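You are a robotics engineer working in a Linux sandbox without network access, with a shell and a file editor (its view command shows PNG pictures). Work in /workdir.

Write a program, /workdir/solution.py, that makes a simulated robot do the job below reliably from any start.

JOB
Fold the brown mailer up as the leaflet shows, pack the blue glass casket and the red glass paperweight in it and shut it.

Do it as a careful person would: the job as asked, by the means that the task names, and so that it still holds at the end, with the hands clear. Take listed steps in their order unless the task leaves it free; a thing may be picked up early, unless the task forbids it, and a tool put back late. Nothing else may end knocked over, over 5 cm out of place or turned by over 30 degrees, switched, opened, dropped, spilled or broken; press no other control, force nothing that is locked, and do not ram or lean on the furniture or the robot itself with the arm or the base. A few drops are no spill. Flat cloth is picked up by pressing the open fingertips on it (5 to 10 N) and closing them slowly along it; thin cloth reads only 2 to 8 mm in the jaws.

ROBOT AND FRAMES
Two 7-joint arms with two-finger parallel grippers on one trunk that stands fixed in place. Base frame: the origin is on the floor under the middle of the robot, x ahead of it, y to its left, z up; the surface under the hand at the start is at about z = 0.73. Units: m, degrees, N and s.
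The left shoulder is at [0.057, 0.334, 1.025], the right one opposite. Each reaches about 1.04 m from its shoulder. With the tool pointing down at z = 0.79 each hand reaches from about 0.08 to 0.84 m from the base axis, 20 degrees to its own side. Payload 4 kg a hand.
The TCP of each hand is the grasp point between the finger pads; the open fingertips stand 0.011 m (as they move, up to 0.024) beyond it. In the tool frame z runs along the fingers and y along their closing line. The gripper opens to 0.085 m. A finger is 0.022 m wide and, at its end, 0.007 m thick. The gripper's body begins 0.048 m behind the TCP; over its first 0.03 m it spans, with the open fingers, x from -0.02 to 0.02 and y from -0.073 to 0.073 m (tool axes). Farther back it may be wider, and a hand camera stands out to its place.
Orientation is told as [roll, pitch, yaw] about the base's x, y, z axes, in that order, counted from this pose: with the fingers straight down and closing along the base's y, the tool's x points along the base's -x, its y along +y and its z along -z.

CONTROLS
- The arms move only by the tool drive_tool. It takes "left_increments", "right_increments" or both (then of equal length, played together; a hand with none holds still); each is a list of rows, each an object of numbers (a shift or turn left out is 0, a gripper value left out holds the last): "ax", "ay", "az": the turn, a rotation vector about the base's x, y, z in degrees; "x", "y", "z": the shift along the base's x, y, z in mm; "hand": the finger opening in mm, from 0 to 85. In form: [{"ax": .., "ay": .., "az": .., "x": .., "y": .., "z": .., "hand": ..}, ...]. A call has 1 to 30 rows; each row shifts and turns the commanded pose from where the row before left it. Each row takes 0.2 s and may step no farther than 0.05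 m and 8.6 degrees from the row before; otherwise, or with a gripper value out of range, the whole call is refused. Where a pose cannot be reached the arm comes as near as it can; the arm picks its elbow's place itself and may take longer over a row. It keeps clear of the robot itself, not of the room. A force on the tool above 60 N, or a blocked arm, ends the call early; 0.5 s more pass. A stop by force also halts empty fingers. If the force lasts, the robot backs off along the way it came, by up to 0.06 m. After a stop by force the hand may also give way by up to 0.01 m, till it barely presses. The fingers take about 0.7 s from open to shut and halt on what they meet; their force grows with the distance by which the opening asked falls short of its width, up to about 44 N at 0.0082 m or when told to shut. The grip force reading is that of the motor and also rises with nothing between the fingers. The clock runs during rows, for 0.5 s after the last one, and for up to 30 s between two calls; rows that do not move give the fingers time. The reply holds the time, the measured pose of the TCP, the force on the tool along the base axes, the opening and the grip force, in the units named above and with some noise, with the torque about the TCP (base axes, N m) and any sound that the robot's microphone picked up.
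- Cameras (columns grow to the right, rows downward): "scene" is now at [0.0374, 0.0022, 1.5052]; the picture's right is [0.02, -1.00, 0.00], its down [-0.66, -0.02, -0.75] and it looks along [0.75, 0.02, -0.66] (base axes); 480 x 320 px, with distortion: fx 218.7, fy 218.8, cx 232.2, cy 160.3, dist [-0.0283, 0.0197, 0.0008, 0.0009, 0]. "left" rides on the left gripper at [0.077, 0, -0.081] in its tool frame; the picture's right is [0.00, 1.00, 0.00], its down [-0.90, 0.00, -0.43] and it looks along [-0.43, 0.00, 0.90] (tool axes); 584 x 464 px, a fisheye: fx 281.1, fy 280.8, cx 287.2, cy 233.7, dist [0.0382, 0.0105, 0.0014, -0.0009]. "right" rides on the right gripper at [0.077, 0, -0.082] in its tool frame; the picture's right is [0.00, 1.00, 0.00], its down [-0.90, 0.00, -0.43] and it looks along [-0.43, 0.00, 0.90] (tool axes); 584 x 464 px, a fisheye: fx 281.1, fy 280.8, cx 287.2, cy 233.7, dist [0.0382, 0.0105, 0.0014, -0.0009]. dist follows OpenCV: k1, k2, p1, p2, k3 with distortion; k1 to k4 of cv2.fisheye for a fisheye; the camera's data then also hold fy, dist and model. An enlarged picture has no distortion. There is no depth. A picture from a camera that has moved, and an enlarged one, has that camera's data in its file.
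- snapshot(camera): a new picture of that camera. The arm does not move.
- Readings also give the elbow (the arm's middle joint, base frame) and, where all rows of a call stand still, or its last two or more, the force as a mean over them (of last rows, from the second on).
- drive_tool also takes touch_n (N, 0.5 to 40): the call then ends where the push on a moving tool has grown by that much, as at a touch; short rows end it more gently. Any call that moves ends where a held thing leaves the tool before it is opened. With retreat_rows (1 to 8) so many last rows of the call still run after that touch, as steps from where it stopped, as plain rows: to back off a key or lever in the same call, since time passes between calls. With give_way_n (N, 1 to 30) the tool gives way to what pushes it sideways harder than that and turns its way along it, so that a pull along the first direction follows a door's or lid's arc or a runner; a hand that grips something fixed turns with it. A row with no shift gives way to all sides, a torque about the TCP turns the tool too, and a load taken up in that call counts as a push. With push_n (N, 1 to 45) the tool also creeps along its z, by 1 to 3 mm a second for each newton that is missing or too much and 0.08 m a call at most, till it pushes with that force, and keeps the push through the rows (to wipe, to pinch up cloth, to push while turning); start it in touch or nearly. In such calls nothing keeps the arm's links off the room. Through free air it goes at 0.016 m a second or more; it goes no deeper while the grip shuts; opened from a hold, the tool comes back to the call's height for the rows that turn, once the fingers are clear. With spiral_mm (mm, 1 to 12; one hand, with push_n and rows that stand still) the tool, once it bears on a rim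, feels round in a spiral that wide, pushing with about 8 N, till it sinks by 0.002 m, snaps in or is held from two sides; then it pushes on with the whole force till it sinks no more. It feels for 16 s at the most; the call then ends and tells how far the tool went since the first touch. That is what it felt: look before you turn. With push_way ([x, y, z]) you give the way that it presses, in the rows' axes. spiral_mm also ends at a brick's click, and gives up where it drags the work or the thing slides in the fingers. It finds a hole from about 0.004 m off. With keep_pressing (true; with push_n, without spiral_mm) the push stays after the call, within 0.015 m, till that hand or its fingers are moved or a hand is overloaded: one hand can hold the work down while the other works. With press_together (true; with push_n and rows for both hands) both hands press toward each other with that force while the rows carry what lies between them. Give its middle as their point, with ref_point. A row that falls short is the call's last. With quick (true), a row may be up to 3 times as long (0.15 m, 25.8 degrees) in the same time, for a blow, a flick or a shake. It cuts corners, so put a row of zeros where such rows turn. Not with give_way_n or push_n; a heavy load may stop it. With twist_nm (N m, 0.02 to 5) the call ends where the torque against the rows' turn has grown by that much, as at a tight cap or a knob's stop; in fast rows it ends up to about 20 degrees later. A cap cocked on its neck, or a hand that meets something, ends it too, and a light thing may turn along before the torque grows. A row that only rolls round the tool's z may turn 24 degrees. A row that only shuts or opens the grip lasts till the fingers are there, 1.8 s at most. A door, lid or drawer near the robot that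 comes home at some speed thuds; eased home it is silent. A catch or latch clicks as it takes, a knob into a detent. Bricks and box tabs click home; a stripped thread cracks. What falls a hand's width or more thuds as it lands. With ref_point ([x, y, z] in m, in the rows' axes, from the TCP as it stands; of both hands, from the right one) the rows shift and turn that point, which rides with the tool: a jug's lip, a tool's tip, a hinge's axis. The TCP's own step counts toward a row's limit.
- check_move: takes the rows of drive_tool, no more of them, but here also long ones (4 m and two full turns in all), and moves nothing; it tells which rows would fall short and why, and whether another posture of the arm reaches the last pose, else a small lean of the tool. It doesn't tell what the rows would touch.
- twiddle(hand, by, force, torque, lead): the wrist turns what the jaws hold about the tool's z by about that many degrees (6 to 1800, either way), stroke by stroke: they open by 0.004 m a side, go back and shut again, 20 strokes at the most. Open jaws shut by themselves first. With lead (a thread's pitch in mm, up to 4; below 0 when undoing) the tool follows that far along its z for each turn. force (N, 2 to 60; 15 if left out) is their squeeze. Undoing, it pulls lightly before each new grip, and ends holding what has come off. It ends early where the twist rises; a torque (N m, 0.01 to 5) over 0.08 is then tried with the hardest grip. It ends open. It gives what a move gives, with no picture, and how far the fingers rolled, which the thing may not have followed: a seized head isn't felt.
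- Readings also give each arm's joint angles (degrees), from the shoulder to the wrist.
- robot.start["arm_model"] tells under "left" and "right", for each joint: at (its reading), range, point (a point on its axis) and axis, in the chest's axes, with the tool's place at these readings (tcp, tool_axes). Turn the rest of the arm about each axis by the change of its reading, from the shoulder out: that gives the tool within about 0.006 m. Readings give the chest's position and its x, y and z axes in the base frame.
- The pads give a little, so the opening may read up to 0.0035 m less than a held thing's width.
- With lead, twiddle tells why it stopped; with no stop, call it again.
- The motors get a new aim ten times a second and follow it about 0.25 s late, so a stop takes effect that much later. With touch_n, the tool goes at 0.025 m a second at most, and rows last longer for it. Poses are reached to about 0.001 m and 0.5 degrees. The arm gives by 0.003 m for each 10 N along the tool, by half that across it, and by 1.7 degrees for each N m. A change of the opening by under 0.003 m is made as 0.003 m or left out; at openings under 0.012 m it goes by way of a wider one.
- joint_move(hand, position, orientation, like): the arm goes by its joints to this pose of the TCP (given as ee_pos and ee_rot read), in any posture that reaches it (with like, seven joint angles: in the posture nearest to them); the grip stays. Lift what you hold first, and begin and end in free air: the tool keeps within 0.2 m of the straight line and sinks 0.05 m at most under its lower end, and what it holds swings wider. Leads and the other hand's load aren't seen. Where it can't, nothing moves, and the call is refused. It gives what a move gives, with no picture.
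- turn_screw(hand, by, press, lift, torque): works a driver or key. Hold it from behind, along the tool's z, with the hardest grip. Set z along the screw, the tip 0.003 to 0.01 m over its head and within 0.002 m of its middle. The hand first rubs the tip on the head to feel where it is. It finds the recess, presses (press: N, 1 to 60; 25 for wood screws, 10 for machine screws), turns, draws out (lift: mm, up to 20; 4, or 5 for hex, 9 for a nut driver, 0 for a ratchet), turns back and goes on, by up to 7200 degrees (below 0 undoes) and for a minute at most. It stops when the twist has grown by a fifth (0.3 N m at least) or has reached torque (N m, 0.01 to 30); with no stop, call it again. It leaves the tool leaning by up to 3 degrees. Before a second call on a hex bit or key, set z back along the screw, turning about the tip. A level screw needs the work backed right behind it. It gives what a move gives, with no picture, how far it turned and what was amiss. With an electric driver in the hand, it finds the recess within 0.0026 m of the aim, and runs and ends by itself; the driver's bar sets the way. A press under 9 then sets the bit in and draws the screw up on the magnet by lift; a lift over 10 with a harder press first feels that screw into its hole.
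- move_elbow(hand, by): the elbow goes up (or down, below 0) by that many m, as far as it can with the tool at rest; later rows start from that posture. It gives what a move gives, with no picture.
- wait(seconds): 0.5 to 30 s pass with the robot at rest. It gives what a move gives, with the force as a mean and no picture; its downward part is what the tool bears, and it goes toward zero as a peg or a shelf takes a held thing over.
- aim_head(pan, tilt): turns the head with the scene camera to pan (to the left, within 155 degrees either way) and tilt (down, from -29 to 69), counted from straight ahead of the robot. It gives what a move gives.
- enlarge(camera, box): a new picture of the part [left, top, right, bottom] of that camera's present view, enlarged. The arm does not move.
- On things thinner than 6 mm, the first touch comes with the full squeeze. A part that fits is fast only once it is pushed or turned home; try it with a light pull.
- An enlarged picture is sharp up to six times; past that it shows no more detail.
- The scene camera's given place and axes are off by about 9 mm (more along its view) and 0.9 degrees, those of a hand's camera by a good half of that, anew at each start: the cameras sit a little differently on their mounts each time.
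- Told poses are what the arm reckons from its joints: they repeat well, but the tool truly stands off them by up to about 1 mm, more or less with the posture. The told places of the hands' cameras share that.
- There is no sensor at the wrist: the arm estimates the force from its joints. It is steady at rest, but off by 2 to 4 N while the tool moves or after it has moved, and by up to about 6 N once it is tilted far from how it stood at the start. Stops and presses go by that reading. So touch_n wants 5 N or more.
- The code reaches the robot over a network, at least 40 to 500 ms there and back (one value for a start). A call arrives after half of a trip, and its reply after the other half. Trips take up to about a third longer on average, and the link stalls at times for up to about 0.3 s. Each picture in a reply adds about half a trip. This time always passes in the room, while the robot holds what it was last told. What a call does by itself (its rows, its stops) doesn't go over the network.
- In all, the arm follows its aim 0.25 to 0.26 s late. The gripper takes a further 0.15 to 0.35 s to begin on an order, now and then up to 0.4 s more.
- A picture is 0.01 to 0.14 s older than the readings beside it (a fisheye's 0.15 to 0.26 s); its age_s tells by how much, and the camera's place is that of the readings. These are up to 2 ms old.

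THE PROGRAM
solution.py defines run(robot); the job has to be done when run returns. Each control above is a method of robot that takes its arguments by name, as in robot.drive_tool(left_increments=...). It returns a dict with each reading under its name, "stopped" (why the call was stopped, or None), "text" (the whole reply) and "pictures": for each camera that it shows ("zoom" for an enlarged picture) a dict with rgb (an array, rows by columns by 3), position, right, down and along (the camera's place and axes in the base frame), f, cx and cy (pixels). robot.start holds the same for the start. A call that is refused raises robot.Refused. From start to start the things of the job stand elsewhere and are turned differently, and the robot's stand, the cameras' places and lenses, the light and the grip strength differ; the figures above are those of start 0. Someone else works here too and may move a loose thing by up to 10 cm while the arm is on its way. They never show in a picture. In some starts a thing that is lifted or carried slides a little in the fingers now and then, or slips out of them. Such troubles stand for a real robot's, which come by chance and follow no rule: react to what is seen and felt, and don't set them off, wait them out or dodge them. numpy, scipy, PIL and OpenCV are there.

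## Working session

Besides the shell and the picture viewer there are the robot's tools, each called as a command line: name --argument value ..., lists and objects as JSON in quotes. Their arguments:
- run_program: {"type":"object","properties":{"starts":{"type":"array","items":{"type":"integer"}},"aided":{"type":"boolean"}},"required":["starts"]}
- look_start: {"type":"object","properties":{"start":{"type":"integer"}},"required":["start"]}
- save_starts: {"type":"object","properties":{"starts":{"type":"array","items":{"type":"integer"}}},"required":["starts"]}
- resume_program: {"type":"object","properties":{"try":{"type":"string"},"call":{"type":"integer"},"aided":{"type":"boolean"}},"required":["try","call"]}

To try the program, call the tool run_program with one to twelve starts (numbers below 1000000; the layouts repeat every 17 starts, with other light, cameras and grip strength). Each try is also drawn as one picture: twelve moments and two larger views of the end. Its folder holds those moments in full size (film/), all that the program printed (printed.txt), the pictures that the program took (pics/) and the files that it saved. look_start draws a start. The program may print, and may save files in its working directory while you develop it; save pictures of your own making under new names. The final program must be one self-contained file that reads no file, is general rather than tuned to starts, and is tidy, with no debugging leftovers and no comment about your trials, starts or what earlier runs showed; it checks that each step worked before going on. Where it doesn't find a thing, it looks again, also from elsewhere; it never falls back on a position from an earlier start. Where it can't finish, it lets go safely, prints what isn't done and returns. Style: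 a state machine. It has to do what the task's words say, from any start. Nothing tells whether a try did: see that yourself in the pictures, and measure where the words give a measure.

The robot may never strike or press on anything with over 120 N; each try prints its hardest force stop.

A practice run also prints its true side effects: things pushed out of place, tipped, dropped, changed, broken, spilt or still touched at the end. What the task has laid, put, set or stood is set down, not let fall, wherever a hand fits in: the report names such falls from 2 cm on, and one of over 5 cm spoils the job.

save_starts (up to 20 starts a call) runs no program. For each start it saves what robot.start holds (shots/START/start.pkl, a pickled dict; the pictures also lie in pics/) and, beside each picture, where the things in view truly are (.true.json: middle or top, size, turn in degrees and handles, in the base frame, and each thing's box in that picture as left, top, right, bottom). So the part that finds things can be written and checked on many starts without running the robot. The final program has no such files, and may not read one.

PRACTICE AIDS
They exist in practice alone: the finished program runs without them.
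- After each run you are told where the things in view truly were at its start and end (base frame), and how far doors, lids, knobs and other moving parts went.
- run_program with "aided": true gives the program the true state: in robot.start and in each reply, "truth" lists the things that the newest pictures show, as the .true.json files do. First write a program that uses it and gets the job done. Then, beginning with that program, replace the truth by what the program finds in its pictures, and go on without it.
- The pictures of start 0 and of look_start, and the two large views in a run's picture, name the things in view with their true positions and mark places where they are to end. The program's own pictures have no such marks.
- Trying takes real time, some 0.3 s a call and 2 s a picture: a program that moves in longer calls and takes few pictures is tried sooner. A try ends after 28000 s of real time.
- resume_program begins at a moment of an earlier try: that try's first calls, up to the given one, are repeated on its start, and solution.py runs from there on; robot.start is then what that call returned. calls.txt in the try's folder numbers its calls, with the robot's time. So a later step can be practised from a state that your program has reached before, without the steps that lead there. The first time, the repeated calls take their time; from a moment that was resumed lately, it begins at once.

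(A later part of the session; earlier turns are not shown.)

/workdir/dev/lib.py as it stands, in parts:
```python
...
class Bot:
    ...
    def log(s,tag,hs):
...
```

View /workdir/runs/044_start5/s01_shut.png

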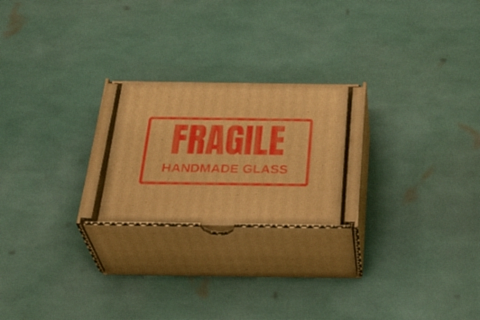

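```bash
cd /workdir
sed -n '/^def run/,$p' runs/018*/solution.py | cut -c1-220; cut -c1-230 runs/018*/log.txt | head -30; python3 - <<'E'
import json,pickle
for i in range(17):
    T={}
    for c in('scene','left','right'):
        for t in json.load(open(f'/workdir/shots/{i}/pics/000_{c}.true.json'))['things']: T[t['name']]=t
    m=T['brown mailer']; st=pickle.load(open(f'/workdir/shots/{i}/start.pkl','rb'))
    ob=T.get('order board',{})
    print(i,m['centre'],m['yaw'],ob.get('centre'),ob.get('yaw'),st['head pan, tilt'],[round(x,2) for x in st['left_ee_pos']],[round(x,2) for x in st['right_ee_pos']])
p=st['pictures']
for c in p: print(c,{k:v for k,v in p[c].items() if k!='rgb'})
E
```

```text
def run(robot):
    b=Bot(robot); b.frame()
    for h in SH: home(b,h)
    for N,(du,dv,da) in ((4,(0,30,0)),(4,(0,0,-20)),(8,(0,0,20)),(2,(-30,0,0))):
        b.frame(); Q=rot([0,0,1],da); yaw=b.T['brown mailer']['yaw']
        pts={'left':np.array([-125,0,0.]),'right':np.array([125,0,0.])}
        R={h:b.M.T@axes(lean(h,b.W(pts[h])),[1,0,0]) for h in pts}
        up={h:np.array([0,0,3+12*np.hypot(*R[h][:2,2])]) for h in pts}
        P=lambda h,z,t=0:(rot([0,0,1],da*t)@pts[h]+np.array([du*t,dv*t,z])+up[h],R[h],0)
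        b.go(**{h:[P(h,40),P(h,4)] for h in pts},step=40)
        b.go(**{h:[P(h,-N)] for h in pts},step=4,tag='down')
        b.go(**{h:[P(h,-N,t) for t in (.25,.5,.75,1)] for h in pts},step=5,tag='drag %s'%((N,du,dv,da),))
        b.go(**{h:[P(h,40,1)] for h in pts},step=20)
        m=b.T['brown mailer']; print(N,(du,dv,da),b.M.T@(np.array(m['centre'])*1000-b.O),m['yaw']-yaw,end=' | ')
    r=robot.check_move(left_increments=[{'x':100},{'x':400},{'az':200}]); say(r['text']); say(list(r))
import numpy as np, cv2, pickle
from scipy.spatial.transform import Rotation as Rot
np.set_printoptions(precision=1,suppress=True,linewidth=200)
R0=np.diag([-1.,1,-1])
def rpy(a): return Rot.from_euler('xyz',a,degrees=True).as_matrix()@R0
def torpy(R): return Rot.from_matrix(R@R0).as_euler('xyz',degrees=True)
def rot(axis,deg):
    a=np.array(axis,float); return Rot.from_rotvec(a/np.linalg.norm(a)*np.radians(deg)).as_matrix()
def unit(v): v=np.array(v,float); return v/np.linalg.norm(v)
def axes(z,x):
    z=unit(z); x=np.array(x,float); x=unit(x-z*(x@z)); return np.c_[x,np.cross(z,x),z]
def ext(w): # fingertip beyond TCP (mm) at opening w (mm)
    return 11+ (np.sqrt(57.1**2-(w/2-5.5)**2)-np.sqrt(57.1**2-37.0**2))
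LOG=open('log.txt','w')
def say(*a,**k): print(*a,file=LOG,flush=True,**k)
class Bot:
    def __init__(s,robot):
        s.r=robot; s.last=robot.start; s.cmd={}; s.w={}; s.T={}; s.n=0
        for h in('left','right'): s.sync(h); s.w[h]=s.last[h+'_gripper_width']*1000
        s.note(robot.start)
    def note(s,r):
        if 'left_ee_pos' in r: s.last=r
        s.fresh={}
        for t in r.get('truth') or []: s.T[t['name'].replace('brown mailer ','')]=t; s.fresh[t['name'].replace('brown mailer ','')]=t
        return r
    def meas(s,h): return np.array(s.last[h+'_ee_pos'])*1000, rpy(s.last[h+'_ee_rot'])
    def sync(s,h): s.cmd[h]=s.meas(h)
    def frame(s):
        m=s.T['brown mailer']; s.M=rot([0,0,1],m['yaw']); s.O=np.array(m['centre'])*1000; s.O[2]=730
    def W(s,p): return s.O+s.M@np.array(p,float)
    def tcp(s,tip,R,w):
        R=s.M@R; return s.W(tip)-R[:,2]*ext(w),R,w
    def tip(s,h):
        p,R=s.meas(h); return s.M.T@(p+R[:,2]*ext(s.last[h+'_gripper_width']*1000)-s.O)
    def force(s,h): return s.M.T@np.array(s.last[h+'_ft_force'])
    def go(s,left=None,right=None,step=20,turn=7,tag='',**kw):
        """left/right: list of (tip, R, w) in mailer frame; equal length if both"""
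        paths={h:[s.tcp(*q) for q in p] for h,p in(('left',left),('right',right)) if p}
        n=max(len(p) for p in paths.values()); rows={h:[] for h in paths}
        for i in range(n):
            d={}
            for h,p in paths.items():
                q=p[min(i,len(p)-1)]; d[h]=(q[0]-s.cmd[h][0],Rot.from_matrix(q[1]@s.cmd[h][1].T).as_rotvec(degrees=True),s.w[h],q[2]); s.cmd[h]=q[:2]; s.w[h]=q[2]
            k=int(max(1,*[np.ceil(max(np.linalg.norm(a)/step,np.linalg.norm(b)/turn)) for a,b,_,_ in d.values()]))
            for h,(a,b,w0,w1) in d.items():
                for j in range(k):
                    row=dict(zip(('x','y','z','ax','ay','az'),map(float,np.r_[a,b]/k)))
                    if abs(w1-w0)>.5: row['hand']=float(np.clip(w1,0,85))
                    rows[h].append(row)
        N=len(next(iter(rows.values())))
        for i in range(0,N,30):
            r=s.note(s.r.drive_tool(**{h+'_increments':v[i:i+30] for h,v in rows.items()},**kw))
            if r['stopped'] or 'out of reach' in r['text']:
                for h in rows: s.sync(h)
                break
        s.log(tag,list(rows)); return r
    def press(s,h,n=12,rows=5):
        r=s.note(s.r.drive_tool(**{h+'_increments':[{'x':0}]*rows},push_n=n,push_way=[0,0,-1],keep_pressing=True)); s.sync(h); s.log('press',[h])
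    def jm(s,h,tip,R,w=None,like=None):
        p,Rw,_=s.tcp(tip,R,s.w[h] if w is None else w)
        kw={} if like is None else {'like':list(like)}
        r=s.note(s.r.joint_move(hand=h,position=list(p/1000),orientation=list(torpy(Rw)),**kw)); s.cmd[h]=(p,Rw); s.log('jm',[h]); say('   ',s.last[h+'_joint angles']); return r
    def log(s,tag,hs):
        o='%-10s t=%.0f'%(tag,s.last['time_s'])
        for h in('left','right'):
            if h not in hs:
                continue
            e=s.meas(h)[0]-s.cmd[h][0]
            o+=' | %s tip%s F%s'%(h[0],s.tip(h),s.force(h))+(' ERR%s'%e if np.linalg.norm(e)>2.5 else '')
        if s.last['stopped']: o+=' STOP '+str(s.last['stopped'])[8:55]
        extra=[l for l in s.last['text'].split('\n') if not l.startswith(('time_s','left_','right_','chest','head','left joints','right joints','stopped in'))]
        say(o,*extra,end='')
        s.angles()
    def angles(s):
        sh=lambda n:''.join(w[0] for w in n.split()) if ' ' in n else n
        m=s.fresh.get('brown mailer')
        if s.fresh: say('      ',' '.join('%s=%.0f'%(sh(n),t['now']) for n,t in sorted(s.fresh.items()) if 'now' in t and abs(t['now'])>.4), '' if m is None else 'M%s %.0f %s'%(s.M.T@(np.array(m['centre'])*1000-s.O),m['y
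    def pix(s,p,P):
        d=P/1000-p['position']; return p['f']*(d@p['right'])/(d@p['along'])+p['cx'],p['f']*(d@p['down'])/(d@p['along'])+p['cy']
    def shot(s,name,at=(0,0,30),half=45):
        if not hasattr(s,'scene'): s.scene=s.note(s.r.snapshot(camera='scene'))['pictures']['scene']
        x,y=s.pix(s.scene,s.W(at)); x=np.clip(x,half*1.5,480-half*1.5); y=np.clip(y,half,320-half)
        r=s.note(s.r.enlarge(camera='scene',box=[int(x-half*1.5),int(y-half),int(x+half*1.5),int(y+half)]))
        s.n+=1; cv2.imwrite('s%02d_%s.png'%(s.n,name),r['pictures']['zoom']['rgb'][:,:,::-1]); s.angles()
    def snap(s,cam,name):
        r=s.note(s.r.snapshot(camera=cam)); s.n+=1; p=r['pictures'][cam]
        cv2.imwrite('s%02d_%s.png'%(s.n,name),p['rgb'][:,:,::-1]); s.angles(); return p
    def pry(s,h,way,n=6,ups=(0,0,0,0,0,1,1,1,2,2,2,3,3,3)):
        r=s.note(s.r.drive_tool(**{h+'_increments':[{'z':u} for u in ups]},push_n=n,push_way=list(s.M@np.array(way,float)))); s.sync(h); s.log('pry',[h])
def cs(a): return np.cos(np.radians(a)),np.sin(np.radians(a))
def hold(b,h,at,R,n=25,w=0,z=14):
    P=lambda z:([at[0],at[1],z],R,w)
    b.go(**{h:[P(z)]},step=30)
    b.go(**{h:[P(-3)]},step=2,touch_n=7)
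    z=b.tip(h)[2]; f0=b.force(h)[2]; d=n/6
    for i in range(3):
        b.go(**{h:[P(z-d)]*2},step=2,tag='hold%.1f'%d)
        f=b.force(h)[2]
        if abs(f-n)<4: break
        d*=np.clip(n/max(f,1),.5,1.8)
SH={'left':np.array([57,334,1025.]),'right':np.array([57,-334,1025.])}
HOME={'left':([420,420,1000],[-13,20,0,90,0,70,0]),'right':([420,-320,1000],[-3,20,0,90,0,70,0])}
def home(b,h):
    p,like=HOME[h]; R=axes([0,0,-1],[1,0,0])
    r=b.note(b.r.joint_move(hand=h,position=list(np.array(p)/1000),orientation=list(torpy(R)),like=like)); b.cmd[h]=(np.array(p,float),R); b.log('home',[h]); say('   ',b.last[h+'_joint angles'])
def lean(h,tip,lim=690):
    d=SH[h]-tip; d[2]=0; d=unit(d)
    for a in range(0,60,2):
        c,s=cs(a); z=-(d*s+np.array([0,0,c]))
        if np.linalg.norm(tip-z*333-SH[h])<lim: break
    return z
def run(robot):
    b=Bot(robot); b.frame()
    for h in SH: home(b,h)
    for N,(du,dv,da) in ((4,(0,30,0)),(4,(0,0,-20)),(8,(0,0,20)),(2,(-30,0,0))):
        b.frame(); Q=rot([0,0,1],da); yaw=b.T['brown mailer']['yaw']
        pts={'left':np.array([-125,0,0.]),'right':np.array([125,0,0.])}
        R={h:b.M.T@axes(lean(h,b.W(pts[h])),[1,0,0]) for h in pts}
        up={h:np.array([0,0,3+12*np.hypot(*R[h][:2,2])]) for h in pts}
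        P=lambda h,z,t=0:(rot([0,0,1],da*t)@pts[h]+np.array([du*t,dv*t,z])+up[h],R[h],0)
        b.go(**{h:[P(h,40),P(h,4)] for h in pts},step=40)
        b.go(**{h:[P(h,-N)] for h in pts},step=4,tag='down')
        b.go(**{h:[P(h,-N,t) for t in (.25,.5,.75,1)] for h in pts},step=5,tag='drag %s'%((N,du,dv,da),))
        b.go(**{h:[P(h,40,1)] for h in pts},step=20)
        m=b.T['brown mailer']; print(N,(du,dv,da),b.M.T@(np.array(m['centre'])*1000-b.O),m['yaw']-yaw,end=' | ')
    r=robot.check_move(left_increments=[{'x':100},{'x':400},{'az':200}]); say(r['text']); say(list(r))
import numpy as np, cv2, pickle
from scipy.spatial.transform import Rotation as Rot
np.set_printoptions(precision=1,suppress=True,linewidth=200)
R0=np.diag([-1.,1,-1])
def rpy(a): return Rot.from_euler('xyz',a,degrees=True).as_matrix()@R0
def torpy(R): return Rot.from_matrix(R@R0).as_euler('xyz',degrees=True)
def rot(axis,deg):
    a=np.array(axis,float); return Rot.from_rotvec(a/np.linalg.norm(a)*np.radians(deg)).as_matrix()
def unit(v): v=np.array(v,float); return v/np.linalg.norm(v)
def axes(z,x):
    z=unit(z); x=np.array(x,float); x=unit(x-z*(x@z)); return np.c_[x,np.cross(z,x),z]
def ext(w): # fingertip beyond TCP (mm) at opening w (mm)
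    return 11+ (np.sqrt(57.1**2-(w/2-5.5)**2)-np.sqrt(57.1**2-37.0**2))
LOG=open('log.txt','w')
def say(*a,**k): print(*a,file=LOG,flush=True,**k)
class Bot:
    def __init__(s,robot):
        s.r=robot; s.last=robot.start; s.cmd={}; s.w={}; s.T={}; s.n=0
        for h in('left','right'): s.sync(h); s.w[h]=s.last[h+'_gripper_width']*1000
        s.note(robot.start)
    def note(s,r):
        if 'left_ee_pos' in r: s.last=r
        s.fresh={}
        for t in r.get('truth') or []: s.T[t['name'].replace('brown mailer ','')]=t; s.fresh[t['name'].replace('brown mailer ','')]=t
        return r
    def meas(s,h): return np.array(s.last[h+'_ee_pos'])*1000, rpy(s.last[h+'_ee_rot'])
    def sync(s,h): s.cmd[h]=s.meas(h)
    def frame(s):
        m=s.T['brown mailer']; s.M=rot([0,0,1],m['yaw']); s.O=np.array(m['centre'])*1000; s.O[2]=730
    def W(s,p): return s.O+s.M@np.array(p,float)
    def tcp(s,tip,R,w):
        R=s.M@R; return s.W(tip)-R[:,2]*ext(w),R,w
    def tip(s,h):
        p,R=s.meas(h); return s.M.T@(p+R[:,2]*ext(s.last[h+'_gripper_width']*1000)-s.O)
    def force(s,h): return s.M.T@np.array(s.last[h+'_ft_force'])
    def go(s,left=None,right=None,step=20,turn=7,tag='',**kw):
        """left/right: list of (tip, R, w) in mailer frame; equal length if both"""
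        paths={h:[s.tcp(*q) for q in p] for h,p in(('left',left),('right',right)) if p}
        n=max(len(p) for p in paths.values()); rows={h:[] for h in paths}
        for i in range(n):
            d={}
            for h,p in paths.items():
                q=p[min(i,len(p)-1)]; d[h]=(q[0]-s.cmd[h][0],Rot.from_matrix(q[1]@s.cmd[h][1].T).as_rotvec(degrees=True),s.w[h],q[2]); s.cmd[h]=q[:2]; s.w[h]=q[2]
            k=int(max(1,*[np.ceil(max(np.linalg.norm(a)/step,np.linalg.norm(b)/turn)) for a,b,_,_ in d.values()]))
            for h,(a,b,w0,w1) in d.items():
                for j in range(k):
                    row=dict(zip(('x','y','z','ax','ay','az'),map(float,np.r_[a,b]/k)))
                    if abs(w1-w0)>.5: row['hand']=float(np.clip(w1,0,85))
                    rows[h].append(row)
        N=len(next(iter(rows.values())))
        for i in range(0,N,30):
            r=s.note(s.r.drive_tool(**{h+'_increments':v[i:i+30] for h,v in rows.items()},**kw))
            if r['stopped'] or 'out of reach' in r['text']:
                for h in rows: s.sync(h)
                break
        s.log(tag,list(rows)); return r
    def press(s,h,n=12,rows=5):
        r=s.note(s.r.drive_tool(**{h+'_increments':[{'x':0}]*rows},push_n=n,push_way=[0,0,-1],keep_pressing=True)); s.sync(h); s.log('press',[h])
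    def jm(s,h,tip,R,w=None,like=None):
        p,Rw,_=s.tcp(tip,R,s.w[h] if w is None else w)
        kw={} if like is None else {'like':list(like)}
        r=s.note(s.r.joint_move(hand=h,position=list(p/1000),orientation=list(torpy(Rw)),**kw)); s.cmd[h]=(p,Rw); s.log('jm',[h]); say('   ',s.last[h+'_joint angles']); return r
    def log(s,tag,hs):
        o='%-10s t=%.0f'%(tag,s.last['time_s'])
        for h in('left','right'):
            if h not in hs:
                continue
            e=s.meas(h)[0]-s.cmd[h][0]
            o+=' | %s tip%s F%s'%(h[0],s.tip(h),s.force(h))+(' ERR%s'%e if np.linalg.norm(e)>2.5 else '')
        if s.last['stopped']: o+=' STOP '+str(s.last['stopped'])[8:55]
        extra=[l for l in s.last['text'].split('\n') if not l.startswith(('time_s','left_','right_','chest','head','left joints','right joints','stopped in'))]
        say(o,*extra,end='')
        s.angles()
    def angles(s):
        sh=lambda n:''.join(w[0] for w in n.split()) if ' ' in n else n
        m=s.fresh.get('brown mailer')
        if s.fresh: say('      ',' '.join('%s=%.0f'%(sh(n),t['now']) for n,t in sorted(s.fresh.items()) if 'now' in t and abs(t['now'])>.4), '' if m is None else 'M%s %.0f %s'%(s.M.T@(np.array(m['centre'])*1000-s.O),m['y
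    def pix(s,p,P):
        d=P/1000-p['position']; return p['f']*(d@p['right'])/(d@p['along'])+p['cx'],p['f']*(d@p['down'])/(d@p['along'])+p['cy']
    def shot(s,name,at=(0,0,30),half=45):
        if not hasattr(s,'scene'): s.scene=s.note(s.r.snapshot(camera='scene'))['pictures']['scene']
        x,y=s.pix(s.scene,s.W(at)); x=np.clip(x,half*1.5,480-half*1.5); y=np.clip(y,half,320-half)
        r=s.note(s.r.enlarge(camera='scene',box=[int(x-half*1.5),int(y-half),int(x+half*1.5),int(y+half)]))
        s.n+=1; cv2.imwrite('s%02d_%s.png'%(s.n,name),r['pictures']['zoom']['rgb'][:,:,::-1]); s.angles()
    def snap(s,cam,name):
        r=s.note(s.r.snapshot(camera=cam)); s.n+=1; p=r['pictures'][cam]
        cv2.imwrite('s%02d_%s.png'%(s.n,name),p['rgb'][:,:,::-1]); s.angles(); return p
    def pry(s,h,way,n=6,ups=(0,0,0,0,0,1,1,1,2,2,2,3,3,3)):
        r=s.note(s.r.drive_tool(**{h+'_increments':[{'z':u} for u in ups]},push_n=n,push_way=list(s.M@np.array(way,float)))); s.sync(h); s.log('pry',[h])
def cs(a): return np.cos(np.radians(a)),np.sin(np.radians(a))
def hold(b,h,at,R,n=25,w=0,z=14):
    P=lambda z:([at[0],at[1],z],R,w)
    b.go(**{h:[P(z)]},step=30)
    b.go(**{h:[P(-3)]},step=2,touch_n=7)
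    z=b.tip(h)[2]; f0=b.force(h)[2]; d=n/6
    for i in range(3):
        b.go(**{h:[P(z-d)]*2},step=2,tag='hold%.1f'%d)
        f=b.force(h)[2]
        if abs(f-n)<4: break
        d*=np.clip(n/max(f,1),.5,1.8)
SH={'left':np.array([57,334,1025.]),'right':np.array([57,-334,1025.])}
HOME={'left':([420,420,1000],[-13,20,0,90,0,70,0]),'right':([420,-320,1000],[-3,20,0,90,0,70,0])}
def home(b,h):
    p,like=HOME[h]; R=axes([0,0,-1],[1,0,0])
    r=b.note(b.r.joint_move(hand=h,position=list(np.array(p)/1000),orientation=list(torpy(R)),like=like)); b.cmd[h]=(np.array(p,float),R); b.log('home',[h]); say('   ',b.last[h+'_joint angles'])
def lean(h,tip,lim=690):
    d=SH[h]-tip; d[2]=0; d=unit(d)
    for a in range(0,60,2):
        c,s=cs(a); z=-(d*s+np.array([0,0,c]))
        if np.linalg.norm(tip-z*333-SH[h])<lim: break
    return z
def run(robot):
    b=Bot(robot); b.frame()
    for h in SH: home(b,h)
    for N,(du,dv,da) in ((4,(0,30,0)),(4,(0,0,-20)),(8,(0,0,20)),(2,(-30,0,0))):
        b.frame(); Q=rot([0,0,1],da); yaw=b.T['brown mailer']['yaw']
        pts={'left':np.array([-125,0,0.]),'right':np.array([125,0,0.])}
        R={h:b.M.T@axes(lean(h,b.W(pts[h])),[1,0,0]) for h in pts}
        up={h:np.array([0,0,3+12*np.hypot(*R[h][:2,2])]) for h in pts}
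        P=lambda h,z,t=0:(rot([0,0,1],da*t)@pts[h]+np.array([du*t,dv*t,z])+up[h],R[h],0)
        b.go(**{h:[P(h,40),P(h,4)] for h in pts},step=40)
        b.go(**{h:[P(h,-N)] for h in pts},step=4,tag='down')
        b.go(**{h:[P(h,-N,t) for t in (.25,.5,.75,1)] for h in pts},step=5,tag='drag %s'%((N,du,dv,da),))
        b.go(**{h:[P(h,40,1)] for h in pts},step=20)
        m=b.T['brown mailer']; print(N,(du,dv,da),b.M.T@(np.array(m['centre'])*1000-b.O),m['yaw']-yaw,end=' | ')
    r=robot.check_move(left_increments=[{'x':100},{'x':400},{'az':200}]); say(r['text']); say(list(r))
home       t=10 | l tip[-256.3  -69.2  259.2] F[-0.9 -0.5 -0.6]        M[0. 0. 1.] -56 0
    [-20.4, 11.9, -7.6, 102.2, 1.9, 66.2, 12.0]
home       t=18 | r tip[ 357.1 -483.1  259.5] F[0.3 0.8 0.4]        M[0. 0. 1.] -56 0
    [-3.3, 10.3, -5.6, 104.0, 1.1, 65.8, -2.6]
           t=22 | l tip[-124.8   -1.     6.9] F[-0.8 -0.3 -0.1] | r tip[124.8   0.   11.6] F[ 1.4 -0.8  0.9]        M[0. 0. 1.] -56 0
down       t=23 | l tip[-125.4   -0.7    2.3] F[-0.4 -2.5  5.5] ERR[-0.8 -0.1  3.3] | r tip[125.4   0.    6.4] F[ 2.5 -1.5  6.8] ERR[ 0.3 -0.4  3.3]        M[0. 0. 1.] -56 0
drag (4, 0, 30, 0) t=25 | l tip[-124.5   28.6    2.3] F[ 0.9 -2.6  6.4] ERR[-0.9 -1.2  3.3] | r tip[124.3  29.3   6. ] F[ 2.4 -4.3  7. ] ERR[-0.9  0.2  2.9]        M[ 0.1 25.2  1. ] -56 0
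           t=27 | l tip[-125.4   28.9   43.5] F[-0.9 -0.4  0.6] | r tip[124.5  29.5  47.4] F[1.6 0.  1.1]        M[ 0.1 25.2  2. ] -56 0
           t=28 | l tip[-125.3   -0.6    8.2] F[-0.5 -0.7  1.3] | r tip[124.8   2.1  16.8] F[ 1.1 -1.4  2.3] ERR[1.6 1.2 4.9]        M[0. 0. 1.] -56 0
down       t=29 | l tip[-125.4   -0.5    2.2] F[-0.9 -1.8  6.8] ERR[-0.7 -0.   3.2] | r tip[124.5   0.1   7.1] F[ 1.4 -2.   4.8] ERR[-0.2  0.5  3.2]        M[0. 0. 1.] -56 0
drag (4, 0, 0, -20) t=32 | l tip[-117.    41.3    2.1] F[-1.9 -4.5  6.9] ERR[-1.  -1.2  3.1] | r tip[117.8 -41.4   6.9] F[0.3 1.1 4.1] ERR[1.2 0.5 3. ]        M[1.4 3.9 1. ] -67 0
           t=34 | l tip[-117.2   42.4   43.8] F[ 0.3 -1.7 -0.2] | r tip[117.1 -42.6  48.5] F[ 3.1 -0.   0.6]        M[1.4 3.9 2. ] -67 0
           t=35 | l tip[-124.4   -0.2    8.4] F[-0.  -1.1  1.8] | r tip[124.2   1.3  14.1] F[1.  0.1 2.5] ERR[0.8 1.2 2.9]        M[0. 0. 2.] -67 0
down       t=36 | l tip[-124.4   -0.3    2.1] F[-1.2 -5.1 13.7] ERR[-0.1 -0.7  7.1] | r tip[124.1   0.7   6.2] F[ 2.9 -2.4  8.5] ERR[0.2 1.  7. ]        M[0. 0. 1.] -67 0
drag (8, 0, 0, 20) t=39 | l tip[-117.5  -37.8    2.1] F[-2.4  4.1 10.5] ERR[4.2 1.9 7.1] | r tip[117.2  43.6   6.2] F[ 3.4 -4.6  8.7] ERR[0.6 0.5 7. ]       lwt=0 M[-0.4 -0.9  1. ] -55 0
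           t=40 | l tip[-117.4  -43.3   43.7] F[-0.3 -1.2  1. ] | r tip[116.7  41.9  47.9] F[3.  0.8 1.5]       lwt=0 M[-0.8 -1.8  2. ] -55 0
           t=42 | l tip[-124.5   -0.6    8. ] F[-1.4  0.3  0.2] | r tip[124.9   2.   15.7] F[ 1.1 -0.2  2.3] ERR[1.4 1.1 3.8]       lwt=0 M[0. 0. 2.] -55 0
down       t=44 | l tip[-124.7   -0.5    2.4] F[-0.   0.1  2.3] | r tip[124.4   0.2   7.2] F[ 1.5 -0.3  4.1]       lwt=0 M[0. 0. 1.] -55 0
drag (2, -30, 0, 0) t=46 | l tip[-155.4   -0.9    2.4] F[ 1.1 -1.5  3.7] | r tip[93.6 -0.4  7.1] F[3.7 1.1 5.3]       lwt=0 M[-23.8   0.8   1. ] -56 0
           t=48 | l tip[-155.6   -0.9   43.3] F[ 0.  -1.   1.1] | r tip[94.4  0.3 49.2] F[ 0.9 -1.6  0.9]       lwt=0 M[-23.8   0.8   2. ] -56 0
left hand would fall short: row 2, 3 (row 2: joint 4 at its end (1 is at the shoulder); short by 0.265 m and 0.0 degrees; no clear posture reaches the last pose from here)
['stopped', 'text', 'left hand would fall short', 'truth', 'pictures']
home       t=7 | l tip[-375.1   76.   259.2] F[0.6 0.  0.1]        M[0. 0. 1.] -53 0
    [-19.9, 11.7, -6.8, 102.3, 1.3, 66.0, 12.7]
home       t=15 | r tip[ 215.3 -368.3  259.4] F[-0.1  0.8 -0.6]        M[0. 0. 1.] -53 0
    [-6.6, 10.4, -9.6, 103.9, 2.0, 65.7, -3.7]
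           t=18 | l tip[-124.4   -0.7    7.5] F[0.1 0.5 0.2] | r tip[125.1  -0.7   7. ] F[-0.5  0.3 -0.6]        M[0. 0. 1.] -53 0
down       t=19 | l tip[-124.7    0.     2.1] F[-0.9 -0.3  5.7] ERR[ 0.1 -0.1  3.1] | r tip[125.2  -0.1   2.3] F[-0.9 -1.8  4.8] ERR[ 0.1 -0.2  3.3]        M[0. 0. 1.] -53 0
drag (4, 0, 30, 0) t=22 | l tip[-123.8   28.3    2.1] F[ 0.4 -4.8  7.2] ERR[-0.6 -1.8  3.1] | r tip[124.8  29.3   2.5] F[-0.4 -1.7  4.2] ERR[-0.7 -0.1  3.5]        M[ 0.5 22.2  1. ] -53 0
           t=23 | l tip[-125.    30.4   44.1] F[ 0.1 -0.7 -2.6] | r tip[124.8  29.   43.1] F[-0.4  0.9 -0.5]        M[ 0.5 22.2  2. ] -53 0
0 [0.591, 0.221, 0.731] -39.0 None None [1.3, 41.6] [0.46, 0.29, 1.07] [0.46, -0.59, 1.05]
1 [0.595, 0.282, 0.731] -95.0 None None [22.7, 44.3] [0.51, 0.37, 0.97] [0.45, -0.6, 1.1]
2 [0.585, 0.074, 0.731] -53.0 [0.661, -0.312, 0.735] -5.0 [-21.9, 49.5] [0.53, 0.12, 1.02] [0.54, -0.32, 0.96]
3 [0.572, 0.324, 0.731] -46.0 None None [-0.6, 64.1] [0.51, 0.36, 0.98] [0.48, -0.54, 0.99]
4 [0.431, 0.278, 0.731] -77.0 [0.489, -0.086, 0.735] -78.0 [11.6, 58.7] [0.54, 0.46, 0.99] [0.38, -0.01, 1.05]
5 [0.465, 0.213, 0.731] -93.0 [0.552, -0.212, 0.735] -140.0 [0.2, 56.9] [0.57, 0.37, 0.97] [0.45, -0.12, 1.05]
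6 [0.606, 0.174, 0.731] -123.0 None None [1.2, 49.7] [0.51, 0.27, 0.98] [0.33, -0.55, 1.05]
7 [0.461, 0.137, 0.731] -113.0 [0.494, -0.192, 0.735] -10.0 [-9.1, 59.8] [0.49, 0.24, 1.04] [0.48, -0.26, 1.03]
8 [0.593, 0.281, 0.731] -57.0 None None [14.0, 56.9] [0.5, 0.36, 0.99] [0.46, -0.58, 1.03]
9 [0.509, 0.243, 0.731] -107.0 [0.561, -0.092, 0.735] 99.0 [5.2, 54.8] [0.51, 0.31, 0.97] [0.53, -0.14, 1.02]
10 [0.472, 0.171, 0.731] -88.0 None None [-11.8, 58.2] [0.52, 0.16, 0.98] [0.48, -0.25, 1.07]
11 [0.403, 0.205, 0.731] -86.0 [0.536, -0.212, 0.735] -163.0 [1.5, 58.8] [0.49, 0.23, 1.04] [0.53, -0.13, 1.0]
12 [0.455, 0.185, 0.731] -91.0 [0.557, -0.162, 0.735] -172.0 [-1.2, 58.0] [0.57, 0.35, 1.01] [0.51, -0.18, 1.05]
13 [0.621, 0.246, 0.731] -56.0 [0.675, -0.143, 0.735] 16.0 [-4.5, 51.4] [0.52, 0.36, 1.03] [0.52, -0.17, 1.03]
14 [0.399, 0.079, 0.731] -58.0 [0.495, -0.231, 0.735] -77.0 [-18.4, 63.4] [0.51, 0.18, 0.96] [0.58, -0.39, 0.96]
15 [0.583, 0.133, 0.732] -115.0 [0.632, -0.206, 0.735] -90.0 [5.7, 53.4] [0.5, 0.22, 1.0] [0.52, -0.17, 0.99]
16 [0.631, 0.063, 0.731] 38.0 [0.586, -0.24, 0.735] -134.0 [-19.3, 58.5] [0.52, 0.16, 1.0] [0.48, -0.25, 1.02]
scene {'position': array([ 0.0147, -0.0248,  1.4802]), 'right': array([-0.3304, -0.9438,  0.    ]), 'down': array([-0.8049,  0.2818, -0.5222]), 'along': array([ 0.4928, -0.1725, -0.8528]), 'f': 227.4, 'cx': 232.2, 'cy': 160.3, 'fy': 227.4, 'dist': array([-0.0283,  0.0197,  0.0008,  0.0009,  0.    ]), 'model': 'radial', 'age_s': 0.117}
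right {'position': array([ 0.4063, -0.2487,  1.1009]), 'right': array([-1.e-04,  1.e+00,  9.e-04]), 'down': array([ 9.019e-01, -3.000e-04,  4.319e-01]), 'along': array([ 4.319e-01,  9.000e-04, -9.019e-01]), 'f': 281.1, 'cx': 287.2, 'cy': 233.7, 'fy': 280.8, 'dist': array([ 0.0382,  0.0105,  0.0014, -0.0009]), 'model': 'fisheye', 'age_s': 0.212}
left {'position': array([0.4468, 0.1563, 1.0747]), 'right': array([5.e-04, 1.e+00, 7.e-04]), 'down': array([ 9.025e-01, -7.000e-04,  4.305e-01]), 'along': array([ 4.305e-01,  4.000e-04, -9.025e-01]), 'f': 281.1, 'cx': 287.2, 'cy': 233.7, 'fy': 280.8, 'dist': array([ 0.0382,  0.0105,  0.0014, -0.0009]), 'model': 'fisheye', 'age_s': 0.194}
```

```bash
cd /workdir; python3 - <<'E'
import cv2,numpy as np
ims=[]
for i in range(17):
    im=cv2.imread(f'shots/{i}/pics/000_scene.png')[40:250,60:420].copy(); cv2.putText(im,str(i),(3,15),0,.5,(0,0,255),2); ims.append(im)
ims+= [ims[0]*0]*3
cv2.imwrite('tmp/m.png',np.vstack([np.hstack(ims[i:i+4]) for i in range(0,20,4)]))
E
```

```text
(no output)
```

View /workdir/tmp/m.png

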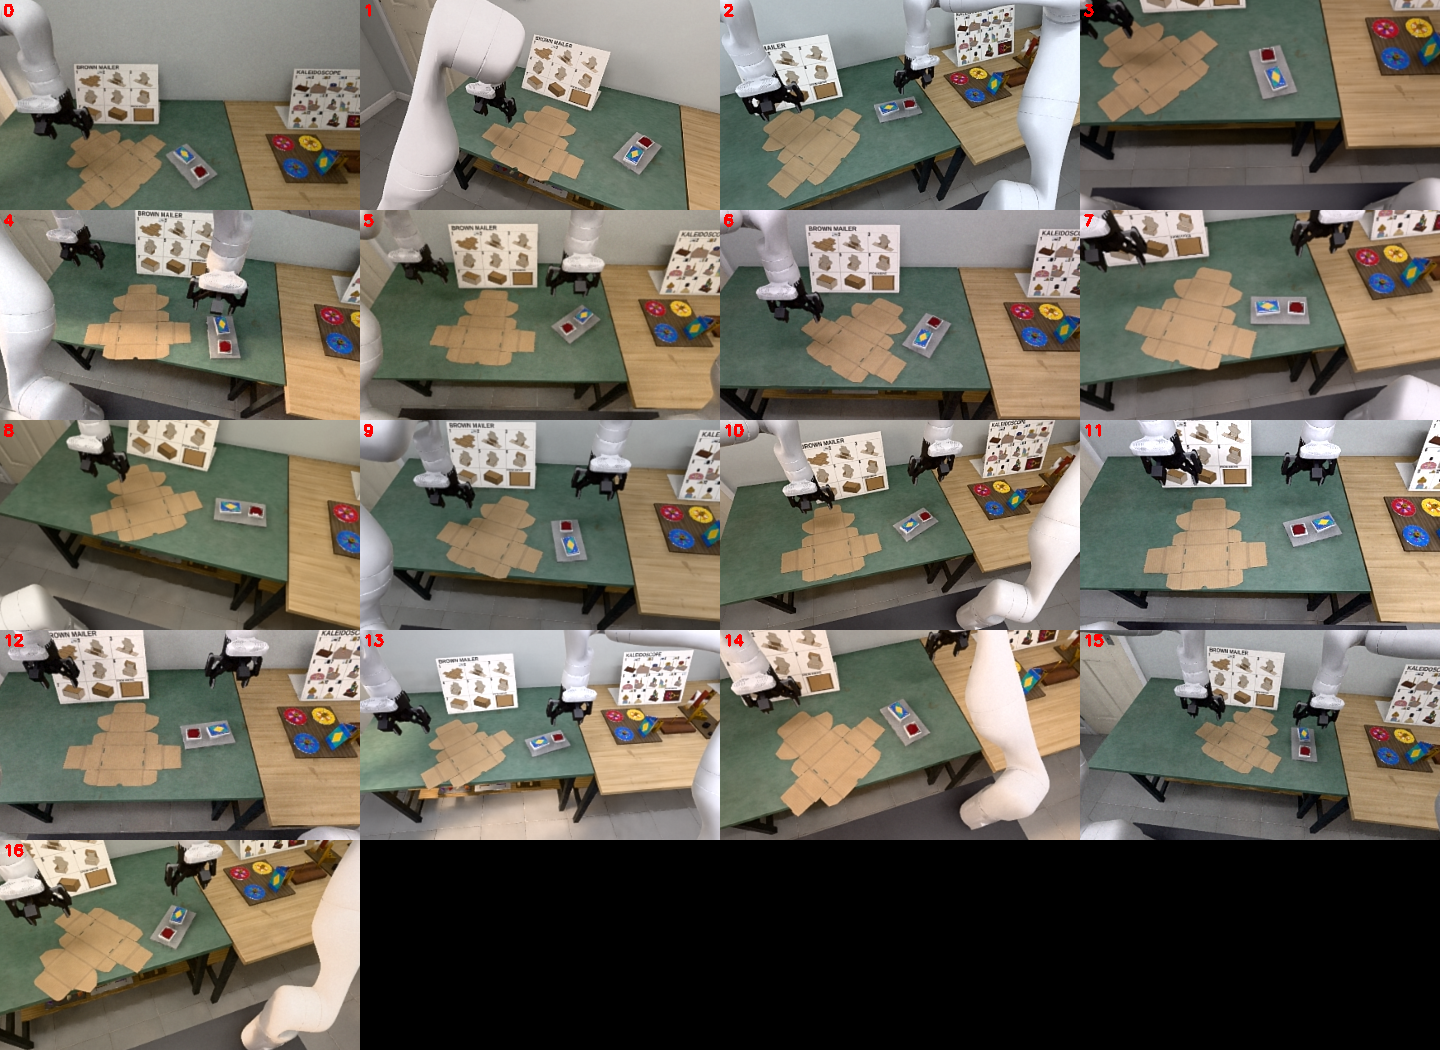

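```bash
cd /workdir
cat > tmp/c1.py <<'E'
import pickle,json,numpy as np,cv2
exec(open('/workdir/dev/card.py').read())
def proj(p,P):
    d=(P/1000-p['position'])@np.array([p['right'],p['down'],p['along']]).T
    K=np.array([[p['f'],0,p['cx']],[0,p.get('fy',p['f']),p['cy']],[0,0,1]])
    if p.get('model')=='fisheye': return cv2.fisheye.projectPoints(d[None],np.zeros(3),np.zeros(3),K,np.array(p['dist']))[0][0]
    return cv2.projectPoints(d,np.zeros(3),np.zeros(3),K,np.array(p.get('dist',np.zeros(5))))[0][:,0]
for i in range(17):
    st=pickle.load(open(f'/workdir/shots/{i}/start.pkl','rb'))
    m=[t for c in('scene','left','right') for t in json.load(open(f'/workdir/shots/{i}/pics/000_{c}.true.json'))['things'] if t['name']=='brown mailer'][0]
    a=np.radians(m['yaw']); M=np.array([[np.cos(a),-np.sin(a),0],[np.sin(a),np.cos(a),0],[0,0,1]])
    g=np.mgrid[-70:70:10,-90:100:10,0:1].reshape(3,-1).T@M.T+np.array(m['centre'])*1000
    o='%2d'%i
    for c in('scene','left','right'):
        p=st['pictures'][c]; im=cv2.GaussianBlur(p['rgb'].astype(np.float32),(0,0),1)+4; L=np.log(im); ab=np.dstack([L[...,0]-L[...,1],L[...,2]-L[...,1]])
        q=proj(p,g).round().astype(int); ok=(q>=0).all(1)&(q[:,0]<im.shape[1])&(q[:,1]<im.shape[0]); q=q[ok]
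        green=(ab[...,0]<-.12)&(im[...,1]>40)&(ab[...,1]<.05); t=np.median(ab[green],0); sd=1.48*np.median(abs(ab[green]-t),0)
        q=q[im[q[:,1],q[:,0],0]>60]
        k=np.median(ab[q[:,1],q[:,0]],0) if len(q)>40 else t*np.nan
        o+=' | t %5.2f %5.2f (%.2f %.2f) G%3d d %5.2f %5.2f'%(*t,*sd,np.median(im[green][:,1]),*(k-t))
    print(o)
E
python3 tmp/c1.py
```

```text
 0 | t -0.18 -0.18 (0.03 0.02) G 95 d  0.38 -0.15 | t -0.15 -0.22 (0.03 0.02) G 89 d  0.41 -0.15 | t -0.16 -0.22 (0.03 0.02) G 83 d   nan   nan
 1 | t -0.16 -0.14 (0.03 0.01) G110 d  0.37 -0.15 | t -0.17 -0.12 (0.02 0.02) G131 d  0.36 -0.16 | t -0.62 -0.18 (0.50 0.17) G103 d   nan   nan
 2 | t -0.25 -0.10 (0.03 0.02) G106 d  0.39 -0.14 | t -0.16 -0.12 (0.04 0.03) G103 d  0.36 -0.17 | t -0.16 -0.12 (0.04 0.03) G122 d  0.35 -0.16
 3 | t -0.18 -0.12 (0.03 0.02) G101 d  0.41 -0.16 | t -0.20 -0.10 (0.03 0.02) G 99 d  0.39 -0.17 | t -0.19 -0.08 (0.03 0.02) G115 d   nan   nan
 4 | t -0.21 -0.17 (0.07 0.03) G 93 d  0.44 -0.15 | t -0.21 -0.16 (0.06 0.03) G 67 d  0.47 -0.17 | t -0.22 -0.24 (0.06 0.02) G 81 d  0.47 -0.16
 5 | t -0.16 -0.24 (0.03 0.03) G 97 d  0.39 -0.13 | t -0.19 -0.22 (0.04 0.03) G106 d  0.39 -0.13 | t -0.17 -0.25 (0.04 0.03) G104 d  0.41 -0.12
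 6 | t -0.18 -0.11 (0.03 0.02) G 99 d  0.40 -0.14 | t -0.16 -0.14 (0.04 0.02) G 93 d  0.38 -0.15 | t -0.20 -0.10 (0.03 0.01) G119 d  0.38 -0.15
 7 | t -0.17 -0.13 (0.03 0.02) G107 d  0.38 -0.13 | t -0.16 -0.18 (0.04 0.03) G128 d  0.36 -0.14 | t -0.19 -0.17 (0.05 0.03) G117 d  0.36 -0.14
 8 | t -0.18 -0.23 (0.03 0.03) G107 d  0.39 -0.14 | t -0.14 -0.26 (0.02 0.02) G 81 d  0.41 -0.12 | t -0.16 -0.17 (0.03 0.02) G111 d   nan   nan
 9 | t -0.23 -0.12 (0.04 0.02) G 97 d  0.40 -0.14 | t -0.16 -0.16 (0.04 0.03) G100 d  0.38 -0.15 | t -0.18 -0.15 (0.06 0.03) G118 d  0.39 -0.15
10 | t -0.16 -0.19 (0.03 0.03) G101 d  0.37 -0.12 | t -0.16 -0.18 (0.03 0.04) G100 d  0.37 -0.13 | t -0.15 -0.21 (0.03 0.02) G 90 d  0.40 -0.12
11 | t -0.23 -0.08 (0.04 0.02) G113 d  0.40 -0.14 | t -0.18 -0.14 (0.04 0.02) G 93 d  0.39 -0.14 | t -0.19 -0.09 (0.07 0.03) G105 d  0.38 -0.15
12 | t -0.17 -0.12 (0.04 0.03) G110 d  0.38 -0.15 | t -0.19 -0.14 (0.05 0.04) G 86 d  0.38 -0.16 | t -0.17 -0.14 (0.06 0.04) G103 d  0.36 -0.16
13 | t -0.18 -0.10 (0.04 0.03) G131 d  0.36 -0.15 | t -0.15 -0.15 (0.02 0.03) G109 d  0.37 -0.15 | t -0.17 -0.12 (0.03 0.02) G111 d  0.37 -0.17
14 | t -0.15 -0.20 (0.03 0.02) G101 d  0.39 -0.11 | t -0.15 -0.20 (0.02 0.02) G 92 d  0.39 -0.11 | t -0.17 -0.16 (0.04 0.02) G116 d   nan   nan
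15 | t -0.21 -0.10 (0.03 0.02) G103 d  0.39 -0.15 | t -0.20 -0.09 (0.04 0.03) G114 d  0.36 -0.17 | t -0.18 -0.10 (0.05 0.03) G112 d  0.36 -0.16
16 | t -0.16 -0.24 (0.03 0.02) G111 d  0.37 -0.12 | t -0.15 -0.26 (0.02 0.02) G116 d  0.38 -0.12 | t -0.16 -0.23 (0.03 0.02) G119 d  0.37 -0.14
```

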